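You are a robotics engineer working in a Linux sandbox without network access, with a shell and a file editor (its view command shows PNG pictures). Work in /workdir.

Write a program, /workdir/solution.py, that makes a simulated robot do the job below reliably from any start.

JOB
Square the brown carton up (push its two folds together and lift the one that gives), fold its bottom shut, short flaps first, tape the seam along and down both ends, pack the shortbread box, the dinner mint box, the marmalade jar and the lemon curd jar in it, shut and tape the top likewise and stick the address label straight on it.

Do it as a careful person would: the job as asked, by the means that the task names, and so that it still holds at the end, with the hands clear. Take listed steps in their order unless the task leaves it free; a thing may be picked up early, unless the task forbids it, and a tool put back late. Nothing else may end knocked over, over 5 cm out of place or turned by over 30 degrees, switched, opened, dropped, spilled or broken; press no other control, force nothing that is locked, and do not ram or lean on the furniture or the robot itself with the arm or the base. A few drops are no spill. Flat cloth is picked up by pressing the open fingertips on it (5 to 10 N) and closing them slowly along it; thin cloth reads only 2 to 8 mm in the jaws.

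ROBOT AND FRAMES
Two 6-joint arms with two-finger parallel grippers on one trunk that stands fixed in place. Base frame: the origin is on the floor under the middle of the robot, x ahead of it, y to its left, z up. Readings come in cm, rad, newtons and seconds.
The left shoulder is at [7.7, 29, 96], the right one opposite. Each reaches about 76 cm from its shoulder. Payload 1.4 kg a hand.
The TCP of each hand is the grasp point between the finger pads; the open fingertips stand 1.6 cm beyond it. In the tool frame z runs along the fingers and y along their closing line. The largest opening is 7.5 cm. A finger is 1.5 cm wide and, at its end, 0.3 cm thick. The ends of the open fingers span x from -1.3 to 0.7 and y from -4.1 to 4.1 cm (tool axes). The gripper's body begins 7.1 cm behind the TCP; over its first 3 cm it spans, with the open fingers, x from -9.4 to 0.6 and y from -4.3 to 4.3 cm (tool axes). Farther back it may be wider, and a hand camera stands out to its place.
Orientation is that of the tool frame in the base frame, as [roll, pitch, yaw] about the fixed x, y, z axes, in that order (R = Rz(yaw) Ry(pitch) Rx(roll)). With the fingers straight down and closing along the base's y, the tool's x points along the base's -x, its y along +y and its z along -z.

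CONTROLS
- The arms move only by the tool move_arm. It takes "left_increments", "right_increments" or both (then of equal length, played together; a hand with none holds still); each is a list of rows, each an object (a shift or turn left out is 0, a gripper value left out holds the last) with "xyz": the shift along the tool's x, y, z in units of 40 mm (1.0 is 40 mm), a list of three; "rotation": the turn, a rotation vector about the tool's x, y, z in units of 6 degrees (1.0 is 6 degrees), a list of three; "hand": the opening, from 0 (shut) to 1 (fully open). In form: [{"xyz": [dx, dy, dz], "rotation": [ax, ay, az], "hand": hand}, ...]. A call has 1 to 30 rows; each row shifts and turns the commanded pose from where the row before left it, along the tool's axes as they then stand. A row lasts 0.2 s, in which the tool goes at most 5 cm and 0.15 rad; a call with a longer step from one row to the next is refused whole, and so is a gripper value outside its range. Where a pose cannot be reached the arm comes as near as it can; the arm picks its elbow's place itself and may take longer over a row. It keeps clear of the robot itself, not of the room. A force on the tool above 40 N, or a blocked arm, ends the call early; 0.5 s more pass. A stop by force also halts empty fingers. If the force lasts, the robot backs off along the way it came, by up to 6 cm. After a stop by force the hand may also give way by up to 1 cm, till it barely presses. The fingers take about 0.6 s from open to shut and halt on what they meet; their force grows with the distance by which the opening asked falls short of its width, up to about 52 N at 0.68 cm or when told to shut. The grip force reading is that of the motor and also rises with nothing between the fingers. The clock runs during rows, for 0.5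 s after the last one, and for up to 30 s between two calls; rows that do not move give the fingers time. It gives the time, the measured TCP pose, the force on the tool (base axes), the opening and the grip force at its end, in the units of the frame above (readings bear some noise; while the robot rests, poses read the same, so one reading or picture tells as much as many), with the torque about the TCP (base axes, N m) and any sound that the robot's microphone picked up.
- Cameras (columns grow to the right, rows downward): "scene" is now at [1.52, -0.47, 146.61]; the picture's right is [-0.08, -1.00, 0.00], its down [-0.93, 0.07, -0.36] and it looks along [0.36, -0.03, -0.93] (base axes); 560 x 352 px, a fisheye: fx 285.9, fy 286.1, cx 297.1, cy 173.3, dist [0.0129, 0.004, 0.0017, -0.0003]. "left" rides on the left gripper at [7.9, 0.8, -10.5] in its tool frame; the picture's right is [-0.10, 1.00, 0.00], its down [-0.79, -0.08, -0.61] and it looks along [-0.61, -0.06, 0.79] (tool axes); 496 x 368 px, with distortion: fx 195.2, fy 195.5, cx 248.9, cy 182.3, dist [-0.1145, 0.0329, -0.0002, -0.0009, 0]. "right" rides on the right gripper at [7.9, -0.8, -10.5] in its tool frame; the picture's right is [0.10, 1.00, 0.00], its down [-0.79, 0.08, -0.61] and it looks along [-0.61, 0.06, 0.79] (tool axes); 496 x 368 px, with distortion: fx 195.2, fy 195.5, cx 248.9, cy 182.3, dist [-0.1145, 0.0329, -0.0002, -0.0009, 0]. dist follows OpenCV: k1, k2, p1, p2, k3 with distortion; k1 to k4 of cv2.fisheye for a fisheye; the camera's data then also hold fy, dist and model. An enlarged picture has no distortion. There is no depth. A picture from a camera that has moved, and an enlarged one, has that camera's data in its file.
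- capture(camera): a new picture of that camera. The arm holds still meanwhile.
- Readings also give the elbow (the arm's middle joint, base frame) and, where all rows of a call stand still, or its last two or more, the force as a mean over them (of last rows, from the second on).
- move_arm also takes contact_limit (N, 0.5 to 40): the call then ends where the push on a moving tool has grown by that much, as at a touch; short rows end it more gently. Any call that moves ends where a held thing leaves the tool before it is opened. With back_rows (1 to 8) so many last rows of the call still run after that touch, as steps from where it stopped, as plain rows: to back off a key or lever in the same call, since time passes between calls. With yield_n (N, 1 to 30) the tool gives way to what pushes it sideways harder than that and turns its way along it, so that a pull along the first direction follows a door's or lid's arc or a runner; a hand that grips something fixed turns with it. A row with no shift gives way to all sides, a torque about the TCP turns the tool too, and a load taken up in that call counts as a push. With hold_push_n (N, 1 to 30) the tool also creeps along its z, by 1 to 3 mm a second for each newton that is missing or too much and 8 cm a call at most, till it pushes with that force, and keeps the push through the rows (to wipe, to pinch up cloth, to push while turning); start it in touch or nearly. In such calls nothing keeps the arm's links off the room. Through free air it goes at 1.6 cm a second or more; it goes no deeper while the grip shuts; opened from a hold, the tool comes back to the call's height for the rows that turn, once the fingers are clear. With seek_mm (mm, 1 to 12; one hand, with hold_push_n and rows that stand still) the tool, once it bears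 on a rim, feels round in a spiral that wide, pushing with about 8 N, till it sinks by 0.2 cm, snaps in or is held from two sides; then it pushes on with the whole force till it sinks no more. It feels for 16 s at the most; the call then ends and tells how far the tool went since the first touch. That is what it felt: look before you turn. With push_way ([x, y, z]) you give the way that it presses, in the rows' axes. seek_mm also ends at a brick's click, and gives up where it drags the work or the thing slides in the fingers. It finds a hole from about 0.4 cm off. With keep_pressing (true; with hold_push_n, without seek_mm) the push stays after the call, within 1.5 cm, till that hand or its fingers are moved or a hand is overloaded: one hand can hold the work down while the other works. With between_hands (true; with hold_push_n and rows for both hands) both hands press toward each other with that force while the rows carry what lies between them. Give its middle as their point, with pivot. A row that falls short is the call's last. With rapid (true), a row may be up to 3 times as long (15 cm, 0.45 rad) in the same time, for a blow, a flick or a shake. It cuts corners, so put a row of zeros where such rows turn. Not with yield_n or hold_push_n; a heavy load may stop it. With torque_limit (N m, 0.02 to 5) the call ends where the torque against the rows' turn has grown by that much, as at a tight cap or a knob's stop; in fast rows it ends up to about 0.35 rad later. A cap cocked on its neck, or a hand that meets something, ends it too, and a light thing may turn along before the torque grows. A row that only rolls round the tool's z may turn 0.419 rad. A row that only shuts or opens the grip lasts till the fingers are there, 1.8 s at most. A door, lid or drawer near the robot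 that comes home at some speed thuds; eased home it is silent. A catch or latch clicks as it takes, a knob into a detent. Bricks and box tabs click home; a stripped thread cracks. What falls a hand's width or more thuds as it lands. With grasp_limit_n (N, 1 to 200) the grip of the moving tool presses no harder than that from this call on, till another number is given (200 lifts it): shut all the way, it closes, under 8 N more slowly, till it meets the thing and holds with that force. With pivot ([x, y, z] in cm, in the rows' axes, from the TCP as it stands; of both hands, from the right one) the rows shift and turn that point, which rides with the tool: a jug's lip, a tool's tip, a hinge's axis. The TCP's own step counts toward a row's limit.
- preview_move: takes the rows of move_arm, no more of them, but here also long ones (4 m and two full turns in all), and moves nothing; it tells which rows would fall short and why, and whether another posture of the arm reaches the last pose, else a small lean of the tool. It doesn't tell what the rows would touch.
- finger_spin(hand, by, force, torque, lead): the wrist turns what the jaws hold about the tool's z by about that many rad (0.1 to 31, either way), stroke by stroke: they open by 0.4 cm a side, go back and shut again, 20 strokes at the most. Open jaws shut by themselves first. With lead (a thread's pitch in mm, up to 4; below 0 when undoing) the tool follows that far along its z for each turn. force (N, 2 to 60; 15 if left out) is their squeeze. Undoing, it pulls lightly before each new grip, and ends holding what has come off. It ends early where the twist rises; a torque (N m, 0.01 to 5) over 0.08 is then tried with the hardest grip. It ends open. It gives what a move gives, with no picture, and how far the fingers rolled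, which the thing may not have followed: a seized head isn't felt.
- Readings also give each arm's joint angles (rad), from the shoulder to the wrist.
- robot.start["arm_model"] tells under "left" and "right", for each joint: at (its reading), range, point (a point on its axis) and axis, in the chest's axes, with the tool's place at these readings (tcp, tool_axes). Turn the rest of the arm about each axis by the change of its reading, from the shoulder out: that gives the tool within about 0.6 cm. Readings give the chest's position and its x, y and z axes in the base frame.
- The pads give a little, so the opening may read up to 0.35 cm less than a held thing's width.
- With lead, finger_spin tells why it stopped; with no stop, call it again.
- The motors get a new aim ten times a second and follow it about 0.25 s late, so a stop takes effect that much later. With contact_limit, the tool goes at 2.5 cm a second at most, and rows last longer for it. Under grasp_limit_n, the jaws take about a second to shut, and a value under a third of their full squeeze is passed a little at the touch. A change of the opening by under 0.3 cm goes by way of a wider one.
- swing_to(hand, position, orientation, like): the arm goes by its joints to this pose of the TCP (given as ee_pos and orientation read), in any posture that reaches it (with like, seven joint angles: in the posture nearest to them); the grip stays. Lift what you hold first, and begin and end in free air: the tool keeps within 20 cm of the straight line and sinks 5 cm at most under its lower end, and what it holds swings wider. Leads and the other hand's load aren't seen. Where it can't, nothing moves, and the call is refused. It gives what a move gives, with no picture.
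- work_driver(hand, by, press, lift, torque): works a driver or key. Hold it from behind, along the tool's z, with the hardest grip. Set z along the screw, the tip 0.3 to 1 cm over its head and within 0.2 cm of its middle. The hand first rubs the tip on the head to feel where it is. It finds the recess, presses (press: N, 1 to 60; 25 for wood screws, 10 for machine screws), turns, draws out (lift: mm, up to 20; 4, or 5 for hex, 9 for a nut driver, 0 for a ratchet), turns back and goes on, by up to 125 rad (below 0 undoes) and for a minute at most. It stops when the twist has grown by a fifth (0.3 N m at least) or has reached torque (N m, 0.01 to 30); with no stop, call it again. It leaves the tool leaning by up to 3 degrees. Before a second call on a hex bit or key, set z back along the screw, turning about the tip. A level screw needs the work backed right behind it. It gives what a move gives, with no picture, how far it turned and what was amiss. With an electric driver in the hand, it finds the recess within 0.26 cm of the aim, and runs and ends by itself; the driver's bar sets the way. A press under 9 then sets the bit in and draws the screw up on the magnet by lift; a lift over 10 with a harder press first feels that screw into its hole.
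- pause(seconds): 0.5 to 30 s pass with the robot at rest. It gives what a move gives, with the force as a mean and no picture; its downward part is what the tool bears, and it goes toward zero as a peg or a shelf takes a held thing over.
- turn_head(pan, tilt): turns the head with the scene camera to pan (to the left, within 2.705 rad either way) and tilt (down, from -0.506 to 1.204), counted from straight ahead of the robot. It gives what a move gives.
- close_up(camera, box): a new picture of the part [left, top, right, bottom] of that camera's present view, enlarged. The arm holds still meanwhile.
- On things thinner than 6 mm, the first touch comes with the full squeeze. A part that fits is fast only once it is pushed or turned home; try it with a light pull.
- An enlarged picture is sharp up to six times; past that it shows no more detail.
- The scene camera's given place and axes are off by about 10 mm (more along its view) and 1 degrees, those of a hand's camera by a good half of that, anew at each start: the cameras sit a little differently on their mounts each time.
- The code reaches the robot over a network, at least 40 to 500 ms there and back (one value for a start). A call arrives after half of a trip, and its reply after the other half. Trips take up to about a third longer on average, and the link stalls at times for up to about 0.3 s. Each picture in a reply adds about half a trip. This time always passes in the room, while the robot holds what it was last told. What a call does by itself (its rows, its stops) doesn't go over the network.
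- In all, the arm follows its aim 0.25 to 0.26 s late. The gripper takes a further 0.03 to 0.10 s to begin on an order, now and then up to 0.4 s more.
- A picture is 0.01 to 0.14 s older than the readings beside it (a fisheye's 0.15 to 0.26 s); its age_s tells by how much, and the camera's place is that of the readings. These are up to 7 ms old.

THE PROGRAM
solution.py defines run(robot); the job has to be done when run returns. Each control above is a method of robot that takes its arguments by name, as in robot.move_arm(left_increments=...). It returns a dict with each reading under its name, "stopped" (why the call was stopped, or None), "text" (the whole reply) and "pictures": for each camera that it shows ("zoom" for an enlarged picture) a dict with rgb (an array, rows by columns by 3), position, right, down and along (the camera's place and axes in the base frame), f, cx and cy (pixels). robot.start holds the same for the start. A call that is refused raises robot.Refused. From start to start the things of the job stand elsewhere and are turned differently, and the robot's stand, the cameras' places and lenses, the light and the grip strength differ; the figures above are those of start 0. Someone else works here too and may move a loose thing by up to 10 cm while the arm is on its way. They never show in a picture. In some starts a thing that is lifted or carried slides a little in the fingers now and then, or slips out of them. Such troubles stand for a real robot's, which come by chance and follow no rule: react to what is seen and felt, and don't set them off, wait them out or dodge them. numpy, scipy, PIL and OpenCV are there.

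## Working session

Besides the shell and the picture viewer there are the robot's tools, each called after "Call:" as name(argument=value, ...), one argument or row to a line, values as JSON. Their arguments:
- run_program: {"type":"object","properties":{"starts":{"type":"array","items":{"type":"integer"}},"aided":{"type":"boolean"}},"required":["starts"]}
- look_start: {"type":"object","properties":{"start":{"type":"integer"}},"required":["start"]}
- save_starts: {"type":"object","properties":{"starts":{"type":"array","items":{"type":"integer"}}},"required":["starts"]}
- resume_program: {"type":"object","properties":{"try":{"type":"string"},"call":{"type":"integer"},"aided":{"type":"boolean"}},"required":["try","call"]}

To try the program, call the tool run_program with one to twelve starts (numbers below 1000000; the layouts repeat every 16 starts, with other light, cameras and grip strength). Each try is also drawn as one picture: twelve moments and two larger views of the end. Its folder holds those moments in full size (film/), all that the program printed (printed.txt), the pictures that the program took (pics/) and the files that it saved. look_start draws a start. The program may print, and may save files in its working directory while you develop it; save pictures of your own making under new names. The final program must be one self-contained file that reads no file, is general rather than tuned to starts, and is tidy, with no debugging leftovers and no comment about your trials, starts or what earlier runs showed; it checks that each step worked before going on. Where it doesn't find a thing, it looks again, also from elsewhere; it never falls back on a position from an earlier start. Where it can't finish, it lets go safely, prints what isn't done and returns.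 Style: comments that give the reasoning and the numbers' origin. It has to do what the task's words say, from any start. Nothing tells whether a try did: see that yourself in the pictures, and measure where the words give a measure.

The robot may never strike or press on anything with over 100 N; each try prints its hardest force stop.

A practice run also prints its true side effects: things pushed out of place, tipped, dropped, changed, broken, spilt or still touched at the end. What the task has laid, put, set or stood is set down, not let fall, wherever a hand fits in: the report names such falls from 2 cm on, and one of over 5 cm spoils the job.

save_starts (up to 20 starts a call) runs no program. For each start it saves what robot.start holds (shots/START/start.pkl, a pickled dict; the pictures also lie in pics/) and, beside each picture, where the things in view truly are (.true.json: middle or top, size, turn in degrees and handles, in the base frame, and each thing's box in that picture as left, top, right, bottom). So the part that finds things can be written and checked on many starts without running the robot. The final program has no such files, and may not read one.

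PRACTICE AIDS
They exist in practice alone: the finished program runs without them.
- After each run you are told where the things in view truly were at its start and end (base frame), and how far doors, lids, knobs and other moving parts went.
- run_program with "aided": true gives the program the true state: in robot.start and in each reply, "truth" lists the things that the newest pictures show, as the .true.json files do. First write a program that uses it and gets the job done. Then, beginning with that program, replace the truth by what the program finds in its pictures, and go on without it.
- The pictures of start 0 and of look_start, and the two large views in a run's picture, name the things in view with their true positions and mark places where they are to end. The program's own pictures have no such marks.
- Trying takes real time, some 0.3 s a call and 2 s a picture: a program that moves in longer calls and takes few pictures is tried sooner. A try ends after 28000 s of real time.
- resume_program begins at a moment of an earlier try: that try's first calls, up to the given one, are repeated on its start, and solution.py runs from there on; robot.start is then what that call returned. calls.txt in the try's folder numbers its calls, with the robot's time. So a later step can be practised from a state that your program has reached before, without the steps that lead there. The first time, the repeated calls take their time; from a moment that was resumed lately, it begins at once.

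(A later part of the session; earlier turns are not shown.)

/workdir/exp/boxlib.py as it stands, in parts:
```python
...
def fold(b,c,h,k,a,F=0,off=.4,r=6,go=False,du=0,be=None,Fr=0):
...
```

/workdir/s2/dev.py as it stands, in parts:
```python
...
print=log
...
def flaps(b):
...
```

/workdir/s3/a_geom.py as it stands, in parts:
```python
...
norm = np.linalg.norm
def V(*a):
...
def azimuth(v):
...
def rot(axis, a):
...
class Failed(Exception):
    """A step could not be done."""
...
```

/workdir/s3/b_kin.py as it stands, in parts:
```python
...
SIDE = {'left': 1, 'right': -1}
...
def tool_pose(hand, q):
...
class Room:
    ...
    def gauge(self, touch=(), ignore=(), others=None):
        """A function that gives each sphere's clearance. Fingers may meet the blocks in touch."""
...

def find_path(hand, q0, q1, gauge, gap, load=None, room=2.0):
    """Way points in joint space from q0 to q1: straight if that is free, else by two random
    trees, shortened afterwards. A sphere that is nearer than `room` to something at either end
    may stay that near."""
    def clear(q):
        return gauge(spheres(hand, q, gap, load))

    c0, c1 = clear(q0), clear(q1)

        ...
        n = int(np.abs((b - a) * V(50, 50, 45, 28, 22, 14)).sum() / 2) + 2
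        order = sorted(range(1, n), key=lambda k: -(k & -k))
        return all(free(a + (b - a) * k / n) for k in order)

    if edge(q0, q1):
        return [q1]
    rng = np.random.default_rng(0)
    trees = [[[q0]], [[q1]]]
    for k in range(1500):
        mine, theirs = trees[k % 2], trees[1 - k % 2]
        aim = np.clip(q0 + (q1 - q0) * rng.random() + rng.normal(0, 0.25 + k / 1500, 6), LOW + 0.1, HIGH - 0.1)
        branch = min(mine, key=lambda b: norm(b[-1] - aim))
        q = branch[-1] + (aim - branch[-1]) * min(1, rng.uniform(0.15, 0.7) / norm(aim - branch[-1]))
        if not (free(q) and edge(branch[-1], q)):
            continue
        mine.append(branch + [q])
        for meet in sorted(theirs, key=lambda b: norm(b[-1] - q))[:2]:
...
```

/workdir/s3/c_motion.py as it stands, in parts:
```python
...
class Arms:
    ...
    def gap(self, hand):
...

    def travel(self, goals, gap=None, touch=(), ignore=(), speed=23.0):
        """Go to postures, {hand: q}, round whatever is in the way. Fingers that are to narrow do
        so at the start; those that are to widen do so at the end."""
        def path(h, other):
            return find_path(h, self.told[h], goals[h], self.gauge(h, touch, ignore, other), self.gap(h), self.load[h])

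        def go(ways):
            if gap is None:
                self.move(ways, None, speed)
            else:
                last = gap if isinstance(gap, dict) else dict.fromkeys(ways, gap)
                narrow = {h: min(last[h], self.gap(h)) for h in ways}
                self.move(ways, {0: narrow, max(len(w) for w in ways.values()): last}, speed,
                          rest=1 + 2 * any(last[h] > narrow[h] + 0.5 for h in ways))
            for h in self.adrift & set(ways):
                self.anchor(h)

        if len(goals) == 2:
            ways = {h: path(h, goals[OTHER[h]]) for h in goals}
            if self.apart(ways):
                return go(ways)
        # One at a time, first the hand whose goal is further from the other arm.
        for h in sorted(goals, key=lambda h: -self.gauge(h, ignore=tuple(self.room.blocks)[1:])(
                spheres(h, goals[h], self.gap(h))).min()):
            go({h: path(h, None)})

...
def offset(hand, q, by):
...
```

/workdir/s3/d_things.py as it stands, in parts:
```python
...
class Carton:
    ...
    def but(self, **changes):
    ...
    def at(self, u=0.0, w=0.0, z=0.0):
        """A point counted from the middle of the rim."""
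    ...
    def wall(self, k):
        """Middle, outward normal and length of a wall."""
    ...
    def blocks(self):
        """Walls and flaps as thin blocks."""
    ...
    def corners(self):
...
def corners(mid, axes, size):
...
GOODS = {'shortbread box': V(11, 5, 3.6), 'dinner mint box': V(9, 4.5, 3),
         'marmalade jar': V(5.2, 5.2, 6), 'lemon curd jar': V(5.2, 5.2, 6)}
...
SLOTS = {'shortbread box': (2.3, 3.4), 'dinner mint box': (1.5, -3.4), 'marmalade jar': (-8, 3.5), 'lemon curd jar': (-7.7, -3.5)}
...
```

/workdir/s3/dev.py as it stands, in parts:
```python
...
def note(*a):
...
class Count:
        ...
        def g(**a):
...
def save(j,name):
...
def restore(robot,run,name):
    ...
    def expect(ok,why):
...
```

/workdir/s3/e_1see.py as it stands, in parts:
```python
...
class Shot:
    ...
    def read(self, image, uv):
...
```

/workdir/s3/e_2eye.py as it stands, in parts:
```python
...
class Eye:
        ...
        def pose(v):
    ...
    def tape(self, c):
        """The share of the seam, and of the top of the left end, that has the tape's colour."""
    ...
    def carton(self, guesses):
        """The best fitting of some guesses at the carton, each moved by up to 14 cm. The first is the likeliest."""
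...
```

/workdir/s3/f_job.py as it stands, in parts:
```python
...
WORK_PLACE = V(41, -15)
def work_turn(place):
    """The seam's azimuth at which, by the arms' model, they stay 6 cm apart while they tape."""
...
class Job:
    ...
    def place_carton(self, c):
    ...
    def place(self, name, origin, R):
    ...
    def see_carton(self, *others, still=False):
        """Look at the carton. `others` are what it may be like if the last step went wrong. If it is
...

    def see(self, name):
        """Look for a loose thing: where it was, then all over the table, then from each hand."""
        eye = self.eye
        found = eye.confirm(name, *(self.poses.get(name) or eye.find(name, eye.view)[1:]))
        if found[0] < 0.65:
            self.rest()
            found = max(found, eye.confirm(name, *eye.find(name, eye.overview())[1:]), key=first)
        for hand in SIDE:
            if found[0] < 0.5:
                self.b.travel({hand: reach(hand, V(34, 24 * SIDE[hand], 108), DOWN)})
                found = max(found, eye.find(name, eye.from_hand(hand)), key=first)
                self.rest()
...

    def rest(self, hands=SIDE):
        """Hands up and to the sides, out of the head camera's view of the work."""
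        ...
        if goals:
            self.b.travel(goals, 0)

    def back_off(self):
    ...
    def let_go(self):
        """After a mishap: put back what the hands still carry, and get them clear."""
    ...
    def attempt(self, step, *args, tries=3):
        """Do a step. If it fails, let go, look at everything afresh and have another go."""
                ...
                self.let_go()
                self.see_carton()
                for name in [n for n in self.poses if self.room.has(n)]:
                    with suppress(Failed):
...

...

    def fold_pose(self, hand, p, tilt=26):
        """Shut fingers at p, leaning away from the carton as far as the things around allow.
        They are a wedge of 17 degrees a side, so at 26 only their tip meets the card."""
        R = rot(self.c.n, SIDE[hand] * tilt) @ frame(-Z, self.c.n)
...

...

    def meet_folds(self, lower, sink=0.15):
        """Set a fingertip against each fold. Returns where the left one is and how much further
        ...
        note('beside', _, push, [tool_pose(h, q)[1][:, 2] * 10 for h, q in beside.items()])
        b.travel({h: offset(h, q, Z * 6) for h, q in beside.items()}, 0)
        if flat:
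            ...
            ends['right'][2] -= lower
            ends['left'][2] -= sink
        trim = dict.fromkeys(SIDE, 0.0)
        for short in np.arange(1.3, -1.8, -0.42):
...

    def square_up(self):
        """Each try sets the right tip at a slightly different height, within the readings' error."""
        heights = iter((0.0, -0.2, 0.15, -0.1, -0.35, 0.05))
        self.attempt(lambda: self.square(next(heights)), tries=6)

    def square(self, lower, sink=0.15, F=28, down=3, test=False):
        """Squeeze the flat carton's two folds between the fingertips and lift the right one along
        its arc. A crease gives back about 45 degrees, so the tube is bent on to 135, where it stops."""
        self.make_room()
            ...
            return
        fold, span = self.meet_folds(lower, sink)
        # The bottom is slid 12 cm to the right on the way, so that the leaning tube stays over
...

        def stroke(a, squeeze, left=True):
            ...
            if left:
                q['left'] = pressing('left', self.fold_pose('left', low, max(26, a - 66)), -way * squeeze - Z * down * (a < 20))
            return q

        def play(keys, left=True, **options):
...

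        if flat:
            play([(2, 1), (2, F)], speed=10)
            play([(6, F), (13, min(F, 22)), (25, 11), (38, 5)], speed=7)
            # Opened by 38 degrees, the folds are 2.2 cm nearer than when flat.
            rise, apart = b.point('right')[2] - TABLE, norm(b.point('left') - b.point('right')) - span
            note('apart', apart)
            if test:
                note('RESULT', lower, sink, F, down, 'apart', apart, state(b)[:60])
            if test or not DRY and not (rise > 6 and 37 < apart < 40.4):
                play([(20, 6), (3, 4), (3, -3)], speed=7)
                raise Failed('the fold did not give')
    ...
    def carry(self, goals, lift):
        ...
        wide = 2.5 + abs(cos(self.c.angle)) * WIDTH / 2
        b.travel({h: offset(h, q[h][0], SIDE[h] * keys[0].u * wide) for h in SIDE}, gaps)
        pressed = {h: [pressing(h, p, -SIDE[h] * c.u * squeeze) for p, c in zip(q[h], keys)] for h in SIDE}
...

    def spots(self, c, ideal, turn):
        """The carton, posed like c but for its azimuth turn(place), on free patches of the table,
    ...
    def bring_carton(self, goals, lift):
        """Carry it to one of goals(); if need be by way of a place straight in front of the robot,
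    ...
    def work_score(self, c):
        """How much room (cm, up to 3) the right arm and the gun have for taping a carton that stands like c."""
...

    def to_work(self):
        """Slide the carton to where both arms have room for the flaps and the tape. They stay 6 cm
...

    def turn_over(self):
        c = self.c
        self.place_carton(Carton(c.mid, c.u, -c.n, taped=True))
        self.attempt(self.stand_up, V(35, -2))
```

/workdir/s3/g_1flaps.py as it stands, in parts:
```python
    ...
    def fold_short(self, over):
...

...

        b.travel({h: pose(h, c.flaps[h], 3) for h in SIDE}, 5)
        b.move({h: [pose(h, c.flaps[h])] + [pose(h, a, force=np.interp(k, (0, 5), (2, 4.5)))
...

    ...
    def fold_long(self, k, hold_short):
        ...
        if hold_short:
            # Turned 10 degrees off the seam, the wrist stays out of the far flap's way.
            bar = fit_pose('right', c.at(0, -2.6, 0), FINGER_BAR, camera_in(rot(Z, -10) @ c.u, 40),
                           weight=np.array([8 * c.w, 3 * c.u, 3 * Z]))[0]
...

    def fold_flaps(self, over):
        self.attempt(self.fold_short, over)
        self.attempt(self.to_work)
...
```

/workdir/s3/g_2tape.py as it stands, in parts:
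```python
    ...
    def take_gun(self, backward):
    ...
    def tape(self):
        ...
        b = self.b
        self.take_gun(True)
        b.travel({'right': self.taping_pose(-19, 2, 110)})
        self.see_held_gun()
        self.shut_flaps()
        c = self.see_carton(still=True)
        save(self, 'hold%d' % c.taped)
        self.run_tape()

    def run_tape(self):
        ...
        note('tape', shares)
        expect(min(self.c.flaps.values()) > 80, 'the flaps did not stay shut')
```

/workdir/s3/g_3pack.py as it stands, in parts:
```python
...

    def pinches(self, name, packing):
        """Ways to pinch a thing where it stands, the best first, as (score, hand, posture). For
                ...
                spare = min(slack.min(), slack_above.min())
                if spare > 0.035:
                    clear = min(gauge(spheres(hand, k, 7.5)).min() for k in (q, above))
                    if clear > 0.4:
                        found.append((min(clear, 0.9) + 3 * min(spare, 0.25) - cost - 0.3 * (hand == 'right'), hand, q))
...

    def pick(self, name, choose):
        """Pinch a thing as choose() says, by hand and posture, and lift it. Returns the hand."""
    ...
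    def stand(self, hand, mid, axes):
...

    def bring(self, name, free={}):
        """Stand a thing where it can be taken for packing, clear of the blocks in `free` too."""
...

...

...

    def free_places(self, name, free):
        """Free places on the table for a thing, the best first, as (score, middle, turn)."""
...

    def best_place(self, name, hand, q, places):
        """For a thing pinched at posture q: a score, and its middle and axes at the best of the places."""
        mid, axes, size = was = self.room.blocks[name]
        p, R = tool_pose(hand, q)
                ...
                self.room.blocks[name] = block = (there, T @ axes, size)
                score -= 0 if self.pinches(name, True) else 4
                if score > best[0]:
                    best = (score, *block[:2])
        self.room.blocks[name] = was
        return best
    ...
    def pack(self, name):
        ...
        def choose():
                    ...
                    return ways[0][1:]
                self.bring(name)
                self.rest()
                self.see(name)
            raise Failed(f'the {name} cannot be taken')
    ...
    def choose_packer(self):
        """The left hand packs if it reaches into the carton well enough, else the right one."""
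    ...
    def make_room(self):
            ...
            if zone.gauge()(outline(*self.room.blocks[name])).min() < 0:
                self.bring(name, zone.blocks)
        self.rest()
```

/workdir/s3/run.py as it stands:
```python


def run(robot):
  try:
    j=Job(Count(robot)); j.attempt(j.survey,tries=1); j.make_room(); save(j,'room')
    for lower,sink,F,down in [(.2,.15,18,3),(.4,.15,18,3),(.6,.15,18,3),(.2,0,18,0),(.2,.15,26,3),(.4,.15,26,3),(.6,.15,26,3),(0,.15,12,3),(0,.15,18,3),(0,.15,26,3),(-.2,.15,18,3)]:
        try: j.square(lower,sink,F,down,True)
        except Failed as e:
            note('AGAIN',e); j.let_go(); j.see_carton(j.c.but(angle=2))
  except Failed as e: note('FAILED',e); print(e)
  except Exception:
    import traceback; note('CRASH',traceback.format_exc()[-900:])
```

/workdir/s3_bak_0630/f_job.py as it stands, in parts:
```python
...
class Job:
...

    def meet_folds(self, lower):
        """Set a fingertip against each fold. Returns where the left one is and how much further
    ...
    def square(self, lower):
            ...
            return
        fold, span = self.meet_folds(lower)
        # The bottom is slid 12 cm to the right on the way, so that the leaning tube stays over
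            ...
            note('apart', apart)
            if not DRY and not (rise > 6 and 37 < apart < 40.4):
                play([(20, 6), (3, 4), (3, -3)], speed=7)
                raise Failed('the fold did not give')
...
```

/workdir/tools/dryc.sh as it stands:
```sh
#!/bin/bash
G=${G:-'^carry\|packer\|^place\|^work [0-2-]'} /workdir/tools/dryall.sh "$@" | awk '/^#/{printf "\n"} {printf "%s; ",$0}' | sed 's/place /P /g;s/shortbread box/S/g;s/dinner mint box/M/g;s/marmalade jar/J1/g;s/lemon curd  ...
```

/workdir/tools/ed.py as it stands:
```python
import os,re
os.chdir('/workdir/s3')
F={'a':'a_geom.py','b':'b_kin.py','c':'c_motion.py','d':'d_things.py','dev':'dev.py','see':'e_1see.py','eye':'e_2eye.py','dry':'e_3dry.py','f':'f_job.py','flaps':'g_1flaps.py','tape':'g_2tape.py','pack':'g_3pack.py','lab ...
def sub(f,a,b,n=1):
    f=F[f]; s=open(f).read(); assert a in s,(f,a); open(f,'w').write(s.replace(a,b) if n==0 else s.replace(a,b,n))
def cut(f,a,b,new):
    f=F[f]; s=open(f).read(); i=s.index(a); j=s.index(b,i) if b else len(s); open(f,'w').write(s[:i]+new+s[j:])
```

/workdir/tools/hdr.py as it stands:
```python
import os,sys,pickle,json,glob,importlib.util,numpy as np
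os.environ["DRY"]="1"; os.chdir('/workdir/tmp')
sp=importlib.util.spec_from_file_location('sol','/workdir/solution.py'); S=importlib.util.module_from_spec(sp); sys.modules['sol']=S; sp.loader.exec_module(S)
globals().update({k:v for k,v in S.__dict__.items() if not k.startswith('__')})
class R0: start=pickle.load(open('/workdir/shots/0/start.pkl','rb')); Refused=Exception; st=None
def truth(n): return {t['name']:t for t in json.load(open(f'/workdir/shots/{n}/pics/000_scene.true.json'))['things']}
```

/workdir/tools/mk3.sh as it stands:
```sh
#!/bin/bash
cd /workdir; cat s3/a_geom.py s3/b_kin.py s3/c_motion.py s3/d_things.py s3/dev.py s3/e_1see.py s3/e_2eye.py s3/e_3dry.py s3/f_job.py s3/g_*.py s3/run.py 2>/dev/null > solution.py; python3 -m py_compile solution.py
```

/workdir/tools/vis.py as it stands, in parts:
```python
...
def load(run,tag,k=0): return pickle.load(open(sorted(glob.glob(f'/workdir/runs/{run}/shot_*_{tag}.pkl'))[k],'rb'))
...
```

```bash
cd /workdir; python3 - <<'E'
exec(open('/workdir/tools/ed.py').read())
# squaring
cut('f',"    def square_up(self):","        \"\"\"Squeeze the flat","""    def square_up(self):
        \"\"\"Each try sets the right tip at a slightly different height, within the readings' error. It
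        starts low, since a tip that is too high slips over the fold.\"\"\"
        tries = iter(zip((0.3, 0.1, 0.5, 0.3, -0.1, 0.45, 0.15, 0), (26, 26, 26, 23, 26, 28, 23, 28)))
        self.attempt(lambda: self.square(*next(tries)), tries=8)

    def square(self, lower, force):
""")
sub('f',"def meet_folds(self, lower, sink=0.15):","def meet_folds(self, lower):")
sub('f',"            ends['left'][2] -= sink\n","            ends['left'][2] -= 0.1\n")
sub('f',"self.meet_folds(lower, sink)","self.meet_folds(lower)")
sub('f'," - Z * down * (a < 20))"," - Z * (a < 20))")
sub('f',"def fold_pose(self, hand, p, tilt=26):","def fold_pose(self, hand, p, tilt=24):")
sub('f',"so at 26 only","so at 24 only")
sub('f',"max(26, a - 66)","max(24, a - 66)")
cut('f',"            play([(2, 1), (2, F)], speed=10)","            # Opened by 38","""            # The creases creep at first, so the full squeeze is kept up for some seconds.
            play([(2, force)], speed=10)
            play([(6, force), (14, force)], speed=7, rest=14)
            play([(25, 18), (38, 10), (38, 5)], speed=7)
""")
cut('f',"            if test:","                play([(20, 6)","""            if not DRY and not (rise > 6 and 37 < apart < 40.4):
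""")
# has the carton been moved?
sub('f',"    def see(self, name):","""    def approach(self, goals, gap):
        \"\"\"Travel to postures beside the carton, and check that nothing has moved it meanwhile.\"\"\"
        self.b.travel(goals, gap)
        support, c = self.eye.carton([self.c])
        moved = max(norm((c.wall(k)[0] - self.c.wall(k)[0])[:2]) for k in SIDE)
        note('  approach', support, moved)
        if support > 0.6 and moved > 1.5:
            self.place_carton(c)
            raise Failed('the carton has been moved')

    def see(self, name):""")
sub('f',"b.travel({h: offset(h, q, Z * 6) for h, q in beside.items()}, 0)","self.approach({h: offset(h, q, Z * 6) for h, q in beside.items()}, 0)")
sub('f',"b.travel({h: offset(h, q[h][0], SIDE[h] * keys[0].u * wide) for h in SIDE}, gaps)","self.approach({h: offset(h, q[h][0], SIDE[h] * keys[0].u * wide) for h in SIDE}, gaps)")
sub('flaps',"b.travel({h: pose(h, c.flaps[h], 3) for h in SIDE}, 5)","self.approach({h: pose(h, c.flaps[h], 3) for h in SIDE}, 5)")
sub('flaps',"        b.travel(goals, 0)\n","        self.approach(goals, 0)\n")
sub('flaps',"rot(Z, -10) @ c.u","rot(Z, -8) @ c.u")
sub('flaps',"Turned 10 degrees","Turned 8 degrees")
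sub('flaps',"c.at(0, -2.6, 0)","c.at(0, -2.4, 0)")
# work place
cut('f',"    def to_work(self):","    def turn_over","""    def to_work(self, slack=0):
        \"\"\"Slide the carton to where both arms have room for the flaps and the tape. They stay 6 cm
        apart there if the seam points as `work_turn` says; it may be off by `slack` degrees more.\"\"\"
        for _ in range(4):
            c = self.c.but(angle=90)
            goals = [(self.work_score(k), k) for k in self.spots(c, WORK_PLACE, work_turn)[:60]]
            good = max([g[0] for g in goals], default=0)
            note('work', good, len(goals), self.work_score(c), azimuth(c.u) - work_turn(c.mid))
            if (-3 - slack < azimuth(c.u) - work_turn(c.mid) < 7 + slack and self.work_score(c) > min(good - 1.5, 0.5)
                    and c.corners()[:, 0].min() > self.eye.front - 3):
                return
            expect(goals, 'there is no room on the table to work on the carton')
            self.bring_carton(lambda: [k for score, k in goals if score > min(good - 0.5, 1.5)], 0)
            if DRY: return
        expect(False, 'the carton would not turn')

""")
sub('tape',"        self.take_gun(True)\n","        self.to_work(3)\n        self.rest()\n        self.take_gun(True)\n")
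sub('tape',"""        expect(min(self.c.flaps.values()) > 80, 'the flaps did not stay shut')""","""        expect(min(self.c.flaps.values()) > 80, 'the flaps did not stay shut')
        expect(shares[0] > 0.7, 'the tape does not cover the seam')""")
# wider berth in travel
sub('b',"def find_path(hand, q0, q1, gauge, gap, load=None, room=2.0):","def find_path(hand, q0, q1, gauge, gap, load, room, rounds):")
sub('b',"for k in range(1500):","for k in range(rounds):")
sub('c',"""            return find_path(h, self.told[h], goals[h], self.gauge(h, touch, ignore, other), self.gap(h), self.load[h])
""","""            task = h, self.told[h], goals[h], self.gauge(h, other=other), self.gap(h), self.load[h]
            with suppress(Failed):
                return find_path(*task, 3.5, 200)
            return find_path(*task, 2.0, 1500)
""")
sub('c',"def travel(self, goals, gap=None, touch=(), ignore=(), speed=23.0):","def travel(self, goals, gap=None, speed=23.0):")
# margin for the goods' places
sub('pack',"def pinches(self, name, packing):","def pinches(self, name, packing, margin=0):")
sub('pack',"if spare > 0.035:","if spare > 0.035 + 0.07 * margin:")
sub('pack',"if clear > 0.4:","if clear > 0.4 + 0.35 * margin:")
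sub('pack',"score -= 0 if self.pinches(name, True) else 4","score -= 0 if self.pinches(name, True, 1) else 3 if self.pinches(name, True) else 5")
open('run.py','w').write('''

def run(robot, begin=0):
    job = Job(Count(robot)) if not begin else restore(robot, *begin)
    steps = [('find the things', job.survey),
             ('square the carton up', job.square_up),
             ('stand it on its top', lambda: job.attempt(job.stand_up)),
             ('fold the bottom shut', lambda: job.fold_flaps(135)),
             ('turn the tape gun round', lambda: job.attempt(job.turn_gun)),
             ('tape the bottom', lambda: job.attempt(job.tape)),
             ('turn the carton over', job.turn_over),
             *[(f'pack the {name}', lambda name=name: job.attempt(job.pack, name, tries=4)) for name in SLOTS],
             ('fold the top shut', lambda: job.fold_flaps(117)),
             ('tape the top', lambda: job.attempt(job.tape)),
             ('put the tape gun back', lambda: job.attempt(job.put_gun_back)),
             ('stick the label on', job.stick_label)]
    if begin: steps = steps[begin[1] + 1:]
    for k, (_, step) in enumerate(steps):
        try:
            step()
            save(job, k + (begin[1] + 1 if begin else 0))
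        except Exception as trouble:
            import traceback; note('FAILED' if isinstance(trouble, Failed) else 'CRASH', trouble if isinstance(trouble, Failed) else traceback.format_exc()[-900:])
            print(f'Stopped because {trouble}. Not done: ' + ', '.join(name for name, _ in steps[k:]))
            with suppress(Failed, robot.Refused):
                job.let_go()
            return
    note('DONE')
    print('The carton is packed, taped and labelled.')
''')
sub('f',"        self.attempt(self.stand_up, V(35, -2))","        self.attempt(self.stand_up, V(35, -2))\n        self.choose_packer()")
sub('flaps',"        self.attempt(self.fold_short, over)","        self.see_carton()\n        self.attempt(self.fold_short, over)")
sub('tape',"        save(self, 'hold%d' % c.taped)\n","")
sub('tape',"        c = self.see_carton(still=True)\n","        self.see_carton(still=True)\n")
E
cd /workdir; cp s3/run.py s3/run_main.txt; tools/mk3.sh; cat tools/dryall.sh tools/dry3.py; time W=70 G='packer\|FAILED\|CRASH\|AGAIN\|DONE\|^place' tools/dryc.sh 0 1 2 3 4 5 6 7 8 9 10 11 12 13 14 15
```

```text
#!/bin/bash
# dryall.sh layouts... : compact dry-run summary
cd /workdir
one(){ n=$1; mkdir -p tmp/d$n; r=$(DRYDIR=/workdir/tmp/d$n timeout 400 python3 tools/dry3.py $n 2>&1 | tail -1); 
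(echo "#$n $r"; grep -a "${G:-carry\|far side\|stand \|^work\|packer\|^pack\|place}" tmp/d$n/log.txt | sed 's/np.float64//g;s/  */ /g;s/\[ /[/g;s/\. / /g;s/\.\]/]/g' | cut -c1-${W:-150}) > tmp/d$n/sum.txt; }
export -f one; printf "%s\n" "$@" | xargs -P2 -I{} bash -c 'one {}'; for n in "$@"; do cat tmp/d$n/sum.txt; done
# dry run: perfect arm, no world; only checks reach and syntax
import sys,pickle,importlib.util,numpy as np,os
os.environ["DRY"]="1"; os.chdir(os.environ.get('DRYDIR','/workdir/tmp'))
sp=importlib.util.spec_from_file_location('sol','/workdir/solution.py'); S=importlib.util.module_from_spec(sp); sp.loader.exec_module(S)
from scipy.spatial.transform import Rotation as Ro
_rpy=lambda o: Ro.from_euler('xyz',o).as_matrix()
class Fake:
    class Refused(Exception): pass
    def __init__(s,n):
        s.start=pickle.load(open(f'/workdir/shots/{n}/start.pkl','rb')); s.st=dict(s.start); s.t=0; s.calls=0
        import json
        s.st['truth']=s.start['truth']=json.load(open(f'/workdir/shots/{n}/pics/000_scene.true.json'))['things']
    def rep(s): s.calls+=1; s.st['time']=round(s.t,1); s.st['text']=''; s.st['stopped']=None; return dict(s.st)
    def move_arm(s,**k):
        for h in('left','right'):
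            p=np.array(s.st[h+'_ee_pos']);R=_rpy(s.st[h+'_orientation'])
            rows=k.get(h+'_increments',[])
            for r in rows:
                assert np.linalg.norm(r.get('xyz',[0]))*4<=5.001 and np.linalg.norm(r.get('rotation',[0]))*np.radians(6)<=.1501
                p=p+R@np.array(r.get('xyz',[0,0,0]))*4; R=R@Ro.from_rotvec(np.array(r.get('rotation',[0,0,0]))*np.radians(6)).as_matrix()
            s.st[h+'_ee_pos']=p.tolist(); s.st[h+'_orientation']=Ro.from_matrix(R).as_euler('xyz').tolist()
            for r in rows:
                if 'hand' in r: s.st[h+'_finger_gap']=r['hand']*7.5
            if rows: n=len(rows); s.st[h+'_joint angles']=np.insert(S.solve(h,p,R)[0],2,0).tolist()
        s.t+=n*.2+.8; return s.rep()
    def swing_to(s,hand,position,orientation,like=None):
        return s.rep()
        s.st[hand+'_ee_pos']=position; s.st[hand+'_orientation']=orientation; assert S.margin(hand,np.array(position),_rpy(orientation))>0; return s.rep()
    def turn_head(s,**k): return s.rep()
    def pause(s,**k): return s.rep()
    def capture(s,camera): return {'pictures':{camera:s.start['pictures'][camera]},'truth':s.st['truth']}
    def close_up(s,camera,box): return {'pictures':{'zoom':s.start['pictures'][camera]},'truth':s.st['truth']}
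f=Fake(int(sys.argv[1]))
S.run(f); print('dry ok',round(f.t),'s',f.calls,'calls')

#0 dry ok 739 s 295 calls; P S left 4.33 [65.5 14] [37 26.5]; P M left 1.41 [66.2 -5.2] [52 24]; packer right -0.1 0.75; P S left 7.48 [37 26.5] [40 11.5]; P M left 7.09 [52 24] [37 11.5]; P J1 left 8.22 [49.9 34.3] [37 24]; P J2 left 8.22 [41.6 35.6] [37 24]; DONE; 
#1 dry ok 710 s 267 calls; P J1 left 7.52 [28 18] [30 24.1]; P S left 6.85 [52 7.8] [45 19.1]; packer left 0.05 0.85; DONE; 
#2 dry ok 667 s 252 calls; P J1 left 7.6 [31.3 9.2] [30 16.5]; packer left 0.5 0.86; P M left 5.58 [51 4.6] [51 19]; DONE; 
#3 dry ok 714 s 273 calls; packer right -0.16 0.3; P S left 6.48 [39.6 16] [32 14.1]; P M left 4.47 [63.6 9.5] [32 11.6]; P J1 left 7.58 [58.4 21] [32 16.6]; P J2 left 8.11 [40.1 25.6] [35 24.1]; DONE; 
#4 dry ok 723 s 276 calls; P M right 4.48 [56.4 -5.9] [48 14.1]; packer right -0.27 0.84; P S left 6.69 [37.1 20.9] [36 9.1]; P M left 7.3 [48 14.1] [33 9.1]; P J1 left 7.94 [45.8 24.8] [39 19.1]; DONE; 
#5 dry ok 709 s 265 calls; P M right 4.55 [59.6 -24.6] [33 21.5]; packer right -0.44 0.85; P S left 5.28 [57 5.1] [33 1.5]; P M left 5.6 [33 21.5] [33 1.5]; DONE; 
#6 dry ok 733 s 287 calls; P J2 left 7.83 [50.6 20.5] [44 26.5]; P M left 2.76 [62.2 9.3] [35 34]; packer right -0.18 0.65; P S left 5.59 [60.8 22.1] [38 11.5]; P M left 7.15 [35 34] [35 14]; P J2 left 8.24 [44 26.5] [38 24]; DONE; 
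#7 dry ok 681 s 254 calls; P M left 8.04 [57.5 5.3] [42 26.5]; packer left 0.32 0.84; P S left 7.37 [55 19] [51 16.5]; DONE; 
#8 dry ok 663 s 250 calls; P S left 7.52 [44.1 5.9] [51 24.1]; packer left 0.29 0.84; P M left 6.92 [61.3 3] [48 14.1]; DONE; 
#9 dry ok 694 s 272 calls; P M left 6.8 [67.1 5.6] [52 29.1]; packer right -0.37 0.75; P S left 6.85 [63.1 19] [40 9.1]; P M left 7.14 [52 29.1] [37 9.1]; P J1 left 7.4 [39.3 28.6] [46 16.6]; DONE; 
#10 dry ok 665 s 247 calls; P M left 8.11 [42 9.6] [41 24]; packer left 0.42 0.79; DONE; 
#11 dry ok 659 s 243 calls; P M right 3.28 [55 -18.7] [48 19]; packer left 0.32 0.84; DONE; 
#12 dry ok 554 s 245 calls; P M right 4.2 [69.6 -26.2] [37 16.5]; packer right -0.35 0.61; P S left 2.15 [58 8.3] [52 19]; P S left 2.39 [52 19] [52 19]; P S left 2.39 [52 19] [52 19]; AGAIN pack the S cannot be taken; P S left 2.39 [52 19] [52 19]; P S left 2.39 [52 19] [52 19]; P S left 2.39 [52 19] [52 19]; AGAIN pack the S cannot be taken; P S left 2.39 [52 19] [52 19]; P S left 2.39 [52 19] [52 19]; P S left 2.39 [52 19] [52 19]; AGAIN pack the S cannot be taken; P S left 2.39 [52 19] [52 19]; P S left 2.39 [52 19] [52 19]; P S left 2.39 [52 19] [52 19]; FAILED the S cannot be taken; 
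#13 dry ok 757 s 296 calls; P S left 7.2 [48.6 15.2] [53 24.1]; P M left 4.35 [65.8 -5] [32 21.6]; packer right -0.27 0.84; P S left 6.78 [53 24.1] [35 6.6]; P M left 7.68 [32 21.6] [32 16.6]; P J1 left 7.8 [62.7 18.8] [38 16.6]; P J2 left 8.11 [41 27.8] [35 24.1]; DONE; 
#14 dry ok 701 s 273 calls; P J2 left 8.22 [42 14.7] [37 24]; P S left 6.03 [55.4 18.1] [49 24]; P M right -0.41 [61.7 4] [58 16.5]; packer left 0.45 0.27; P M left 4.14 [58 16.5] [49 24]; DONE; 
#15 dry ok 683 s 253 calls; packer left 0.01 0.82; P S left 6.8 [30.9 7.8] [45 24]; P M right 6.16 [61.8 6.4] [45 24]; DONE; 
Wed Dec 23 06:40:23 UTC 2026
real	7m26.205s
user	14m23.129s
sys	0m1.362s
```

```bash
cd /workdir; grep -a "carry\|ckpt\|work" tmp/d12/log.txt | cut -c1-100; cat > tmp/t1.py <<'E'
exec(open('/workdir/tools/hdr.py').read())
import glob
class R1(R0): pass
S.glob=type('g',(),{'glob':staticmethod(lambda p:['/workdir/tmp/d12/ck_6.pkl'])}); S.note=lambda *a:None
j=restore(R1(),'x','6')
print(j.eye.front,j.eye.side,j.c.mid,azimuth(j.c.u))
for n in GOODS: print(n,j.room.blocks[n][0],round(azimuth(j.room.blocks[n][1][:,0])))
name='shortbread box'; mid,axes,size=was=j.room.blocks[name]
for drop in (None,'dinner mint box','marmalade jar','lemon curd jar'):
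    keepb=dict(j.room.blocks)
    if drop: j.room.drop(drop)
    out=[]
    for sc,there,T in j.free_places(name,{}):
        j.room.blocks[name]=(there,T@axes,size)
        if j.pinches(name,True): out.append((round(sc,1),there[:2].round().tolist(),round(azimuth((T@axes)[:,0])),bool(j.pinches(name,True,1))))
    print(drop,len(out),out[:6]); j.room.blocks=keepb
E
python3 tmp/t1.py
```

```text
== ckpt 0 call 1 t 2.2
== ckpt 1 call 38 t 72.0
carry [ 40.  -12.   87.6] 88 0.17 [7.5, 0]
== ckpt 2 call 43 t 89.4
work 3.0 38 0.35 -39.5
carry [ 44.  -16.   87.6] 125 0.18 [7.5, 0]
== ckpt 3 call 63 t 158.6
== ckpt 4 call 72 t 175.6
work 3.0 37 3.0 -0.0
== ckpt 5 call 108 t 266.0
carry [ 44.  -12.   82.8] 88 0.15 [7.5, 0]
carry [ 44.  -12.   79.3] 88 0.06 [7.5, 7.5]
== ckpt 6 call 120 t 303.6
30.0 -74.0 [ 44.  -12.   79.3] 88.0
shortbread box [58.   8.3 75.8] -62
dinner mint box [37.  16.5 75.5] -145
marmalade jar [68.9  3.4 77. ] -113
lemon curd jar [44.4  5.9 77. ] -15
None 0 []
dinner mint box 6 [(3.3, [37.0, 16.0], -62, False), (2.0, [34.0, 9.0], -92, False), (1.9, [34.0, 14.0], -62, False), (1.7, [34.0, 12.0], -62, True), (1.6, [34.0, 9.0], -62, False), (0.7, [34.0, 6.0], -122, False)]
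marmalade jar 0 []
lemon curd jar 0 []
```

```bash
cd /workdir; python3 - <<'E'
exec(open('/workdir/tools/ed.py').read())
cut('pack',"    def bring(self, name, free={}):","    def free_places",'''    def plan_move(self, name, free):
        """The best way to stand a thing elsewhere, clear of the blocks in `free` too: a score, whether
        it can be taken for packing there, its middle and axes there, and the hand and posture to pinch it."""
        places, kinds, options = self.free_places(name, free), set(), [(-99, False)]
        for score, hand, q in self.pinches(name, False):
            kind = (hand, *np.round(tool_pose(hand, q)[1][:, 2] * 1.6))
            if kind not in kinds and len(kinds) < 9:
                kinds.add(kind)
                rating, *place = self.best_place(name, hand, q, places)
                options += [(rating + 2 * score, *place, hand, q)] if place else []
        return max(options, key=first)

    def bring(self, name, free):
        plan = []

        def choose():
            plan[:] = self.plan_move(name, free)
            expect(plan[2:], f'the {name} cannot be stood anywhere better')
            note('place', name, plan[4], plan[0], self.room.blocks[name][0], plan[2])
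            return plan[4:]

        self.stand(self.pick(name, choose), *plan[2:4])
        self.rest()

    def fetch(self, name):
        """Bring a thing to where it can be taken for packing, after any other that takes up that place."""
        blocks = self.room.blocks
        if not self.plan_move(name, {})[1]:
            for other in [n for n in GOODS if n != name and n in blocks]:
                block = blocks.pop(other)
                plan = self.plan_move(name, {})
                blocks[other] = block
                if plan[1]:
                    self.bring(other, {'wanted': (*plan[2:4], GOODS[name] + 5)})
                    break
        self.bring(name, {})

''')
cut('pack','        """For a thing pinched at posture q: a score',"        mid, axes, size = was",'''        """For a thing pinched at posture q: the first four parts of such a plan, at the best of the places."""
''')
cut('pack',"                score -= 0 if self.pinches(name, True, 1)","        self.room.blocks[name] = was",'''                cost = 0 if self.pinches(name, True, 1) else 3 if self.pinches(name, True) else 6
                best = max(best, (score - cost, cost < 6, *block[:2]), key=first)
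''')
sub('pack',"""                self.bring(name)
                self.rest()
""","""                self.fetch(name)
""")
sub('pack',"""                self.bring(name, zone.blocks)
        self.rest()""","""                self.bring(name, zone.blocks)""")
E
cd /workdir; tools/mk3.sh; time W=70 G='packer\|FAILED\|CRASH\|AGAIN\|DONE\|^place' tools/dryc.sh 12 14
```

```text
#12 dry ok 789 s 301 calls; P M right 4.2 [69.6 -26.2] [37 16.5]; packer right -0.35 0.61; P M left 1.58 [37 16.5] [46 21.5]; P S left 4.8 [58 8.3] [34 11.5]; P M left 5.25 [46 21.5] [37 14]; P J1 left 7.54 [68.9 3.4] [37 21.5]; P J2 left 7.66 [44.4 5.9] [37 19]; DONE; 
#14 dry ok 706 s 274 calls; P J2 left 8.22 [42 14.7] [37 24]; P S left 6.03 [55.4 18.1] [49 24]; P M right -0.41 [61.7 4] [58 16.5]; packer left 0.45 0.27; P M left 4.14 [58 16.5] [49 24]; DONE; 
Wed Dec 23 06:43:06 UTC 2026
real	1m16.907s
user	2m12.814s
sys	0m0.249s
```

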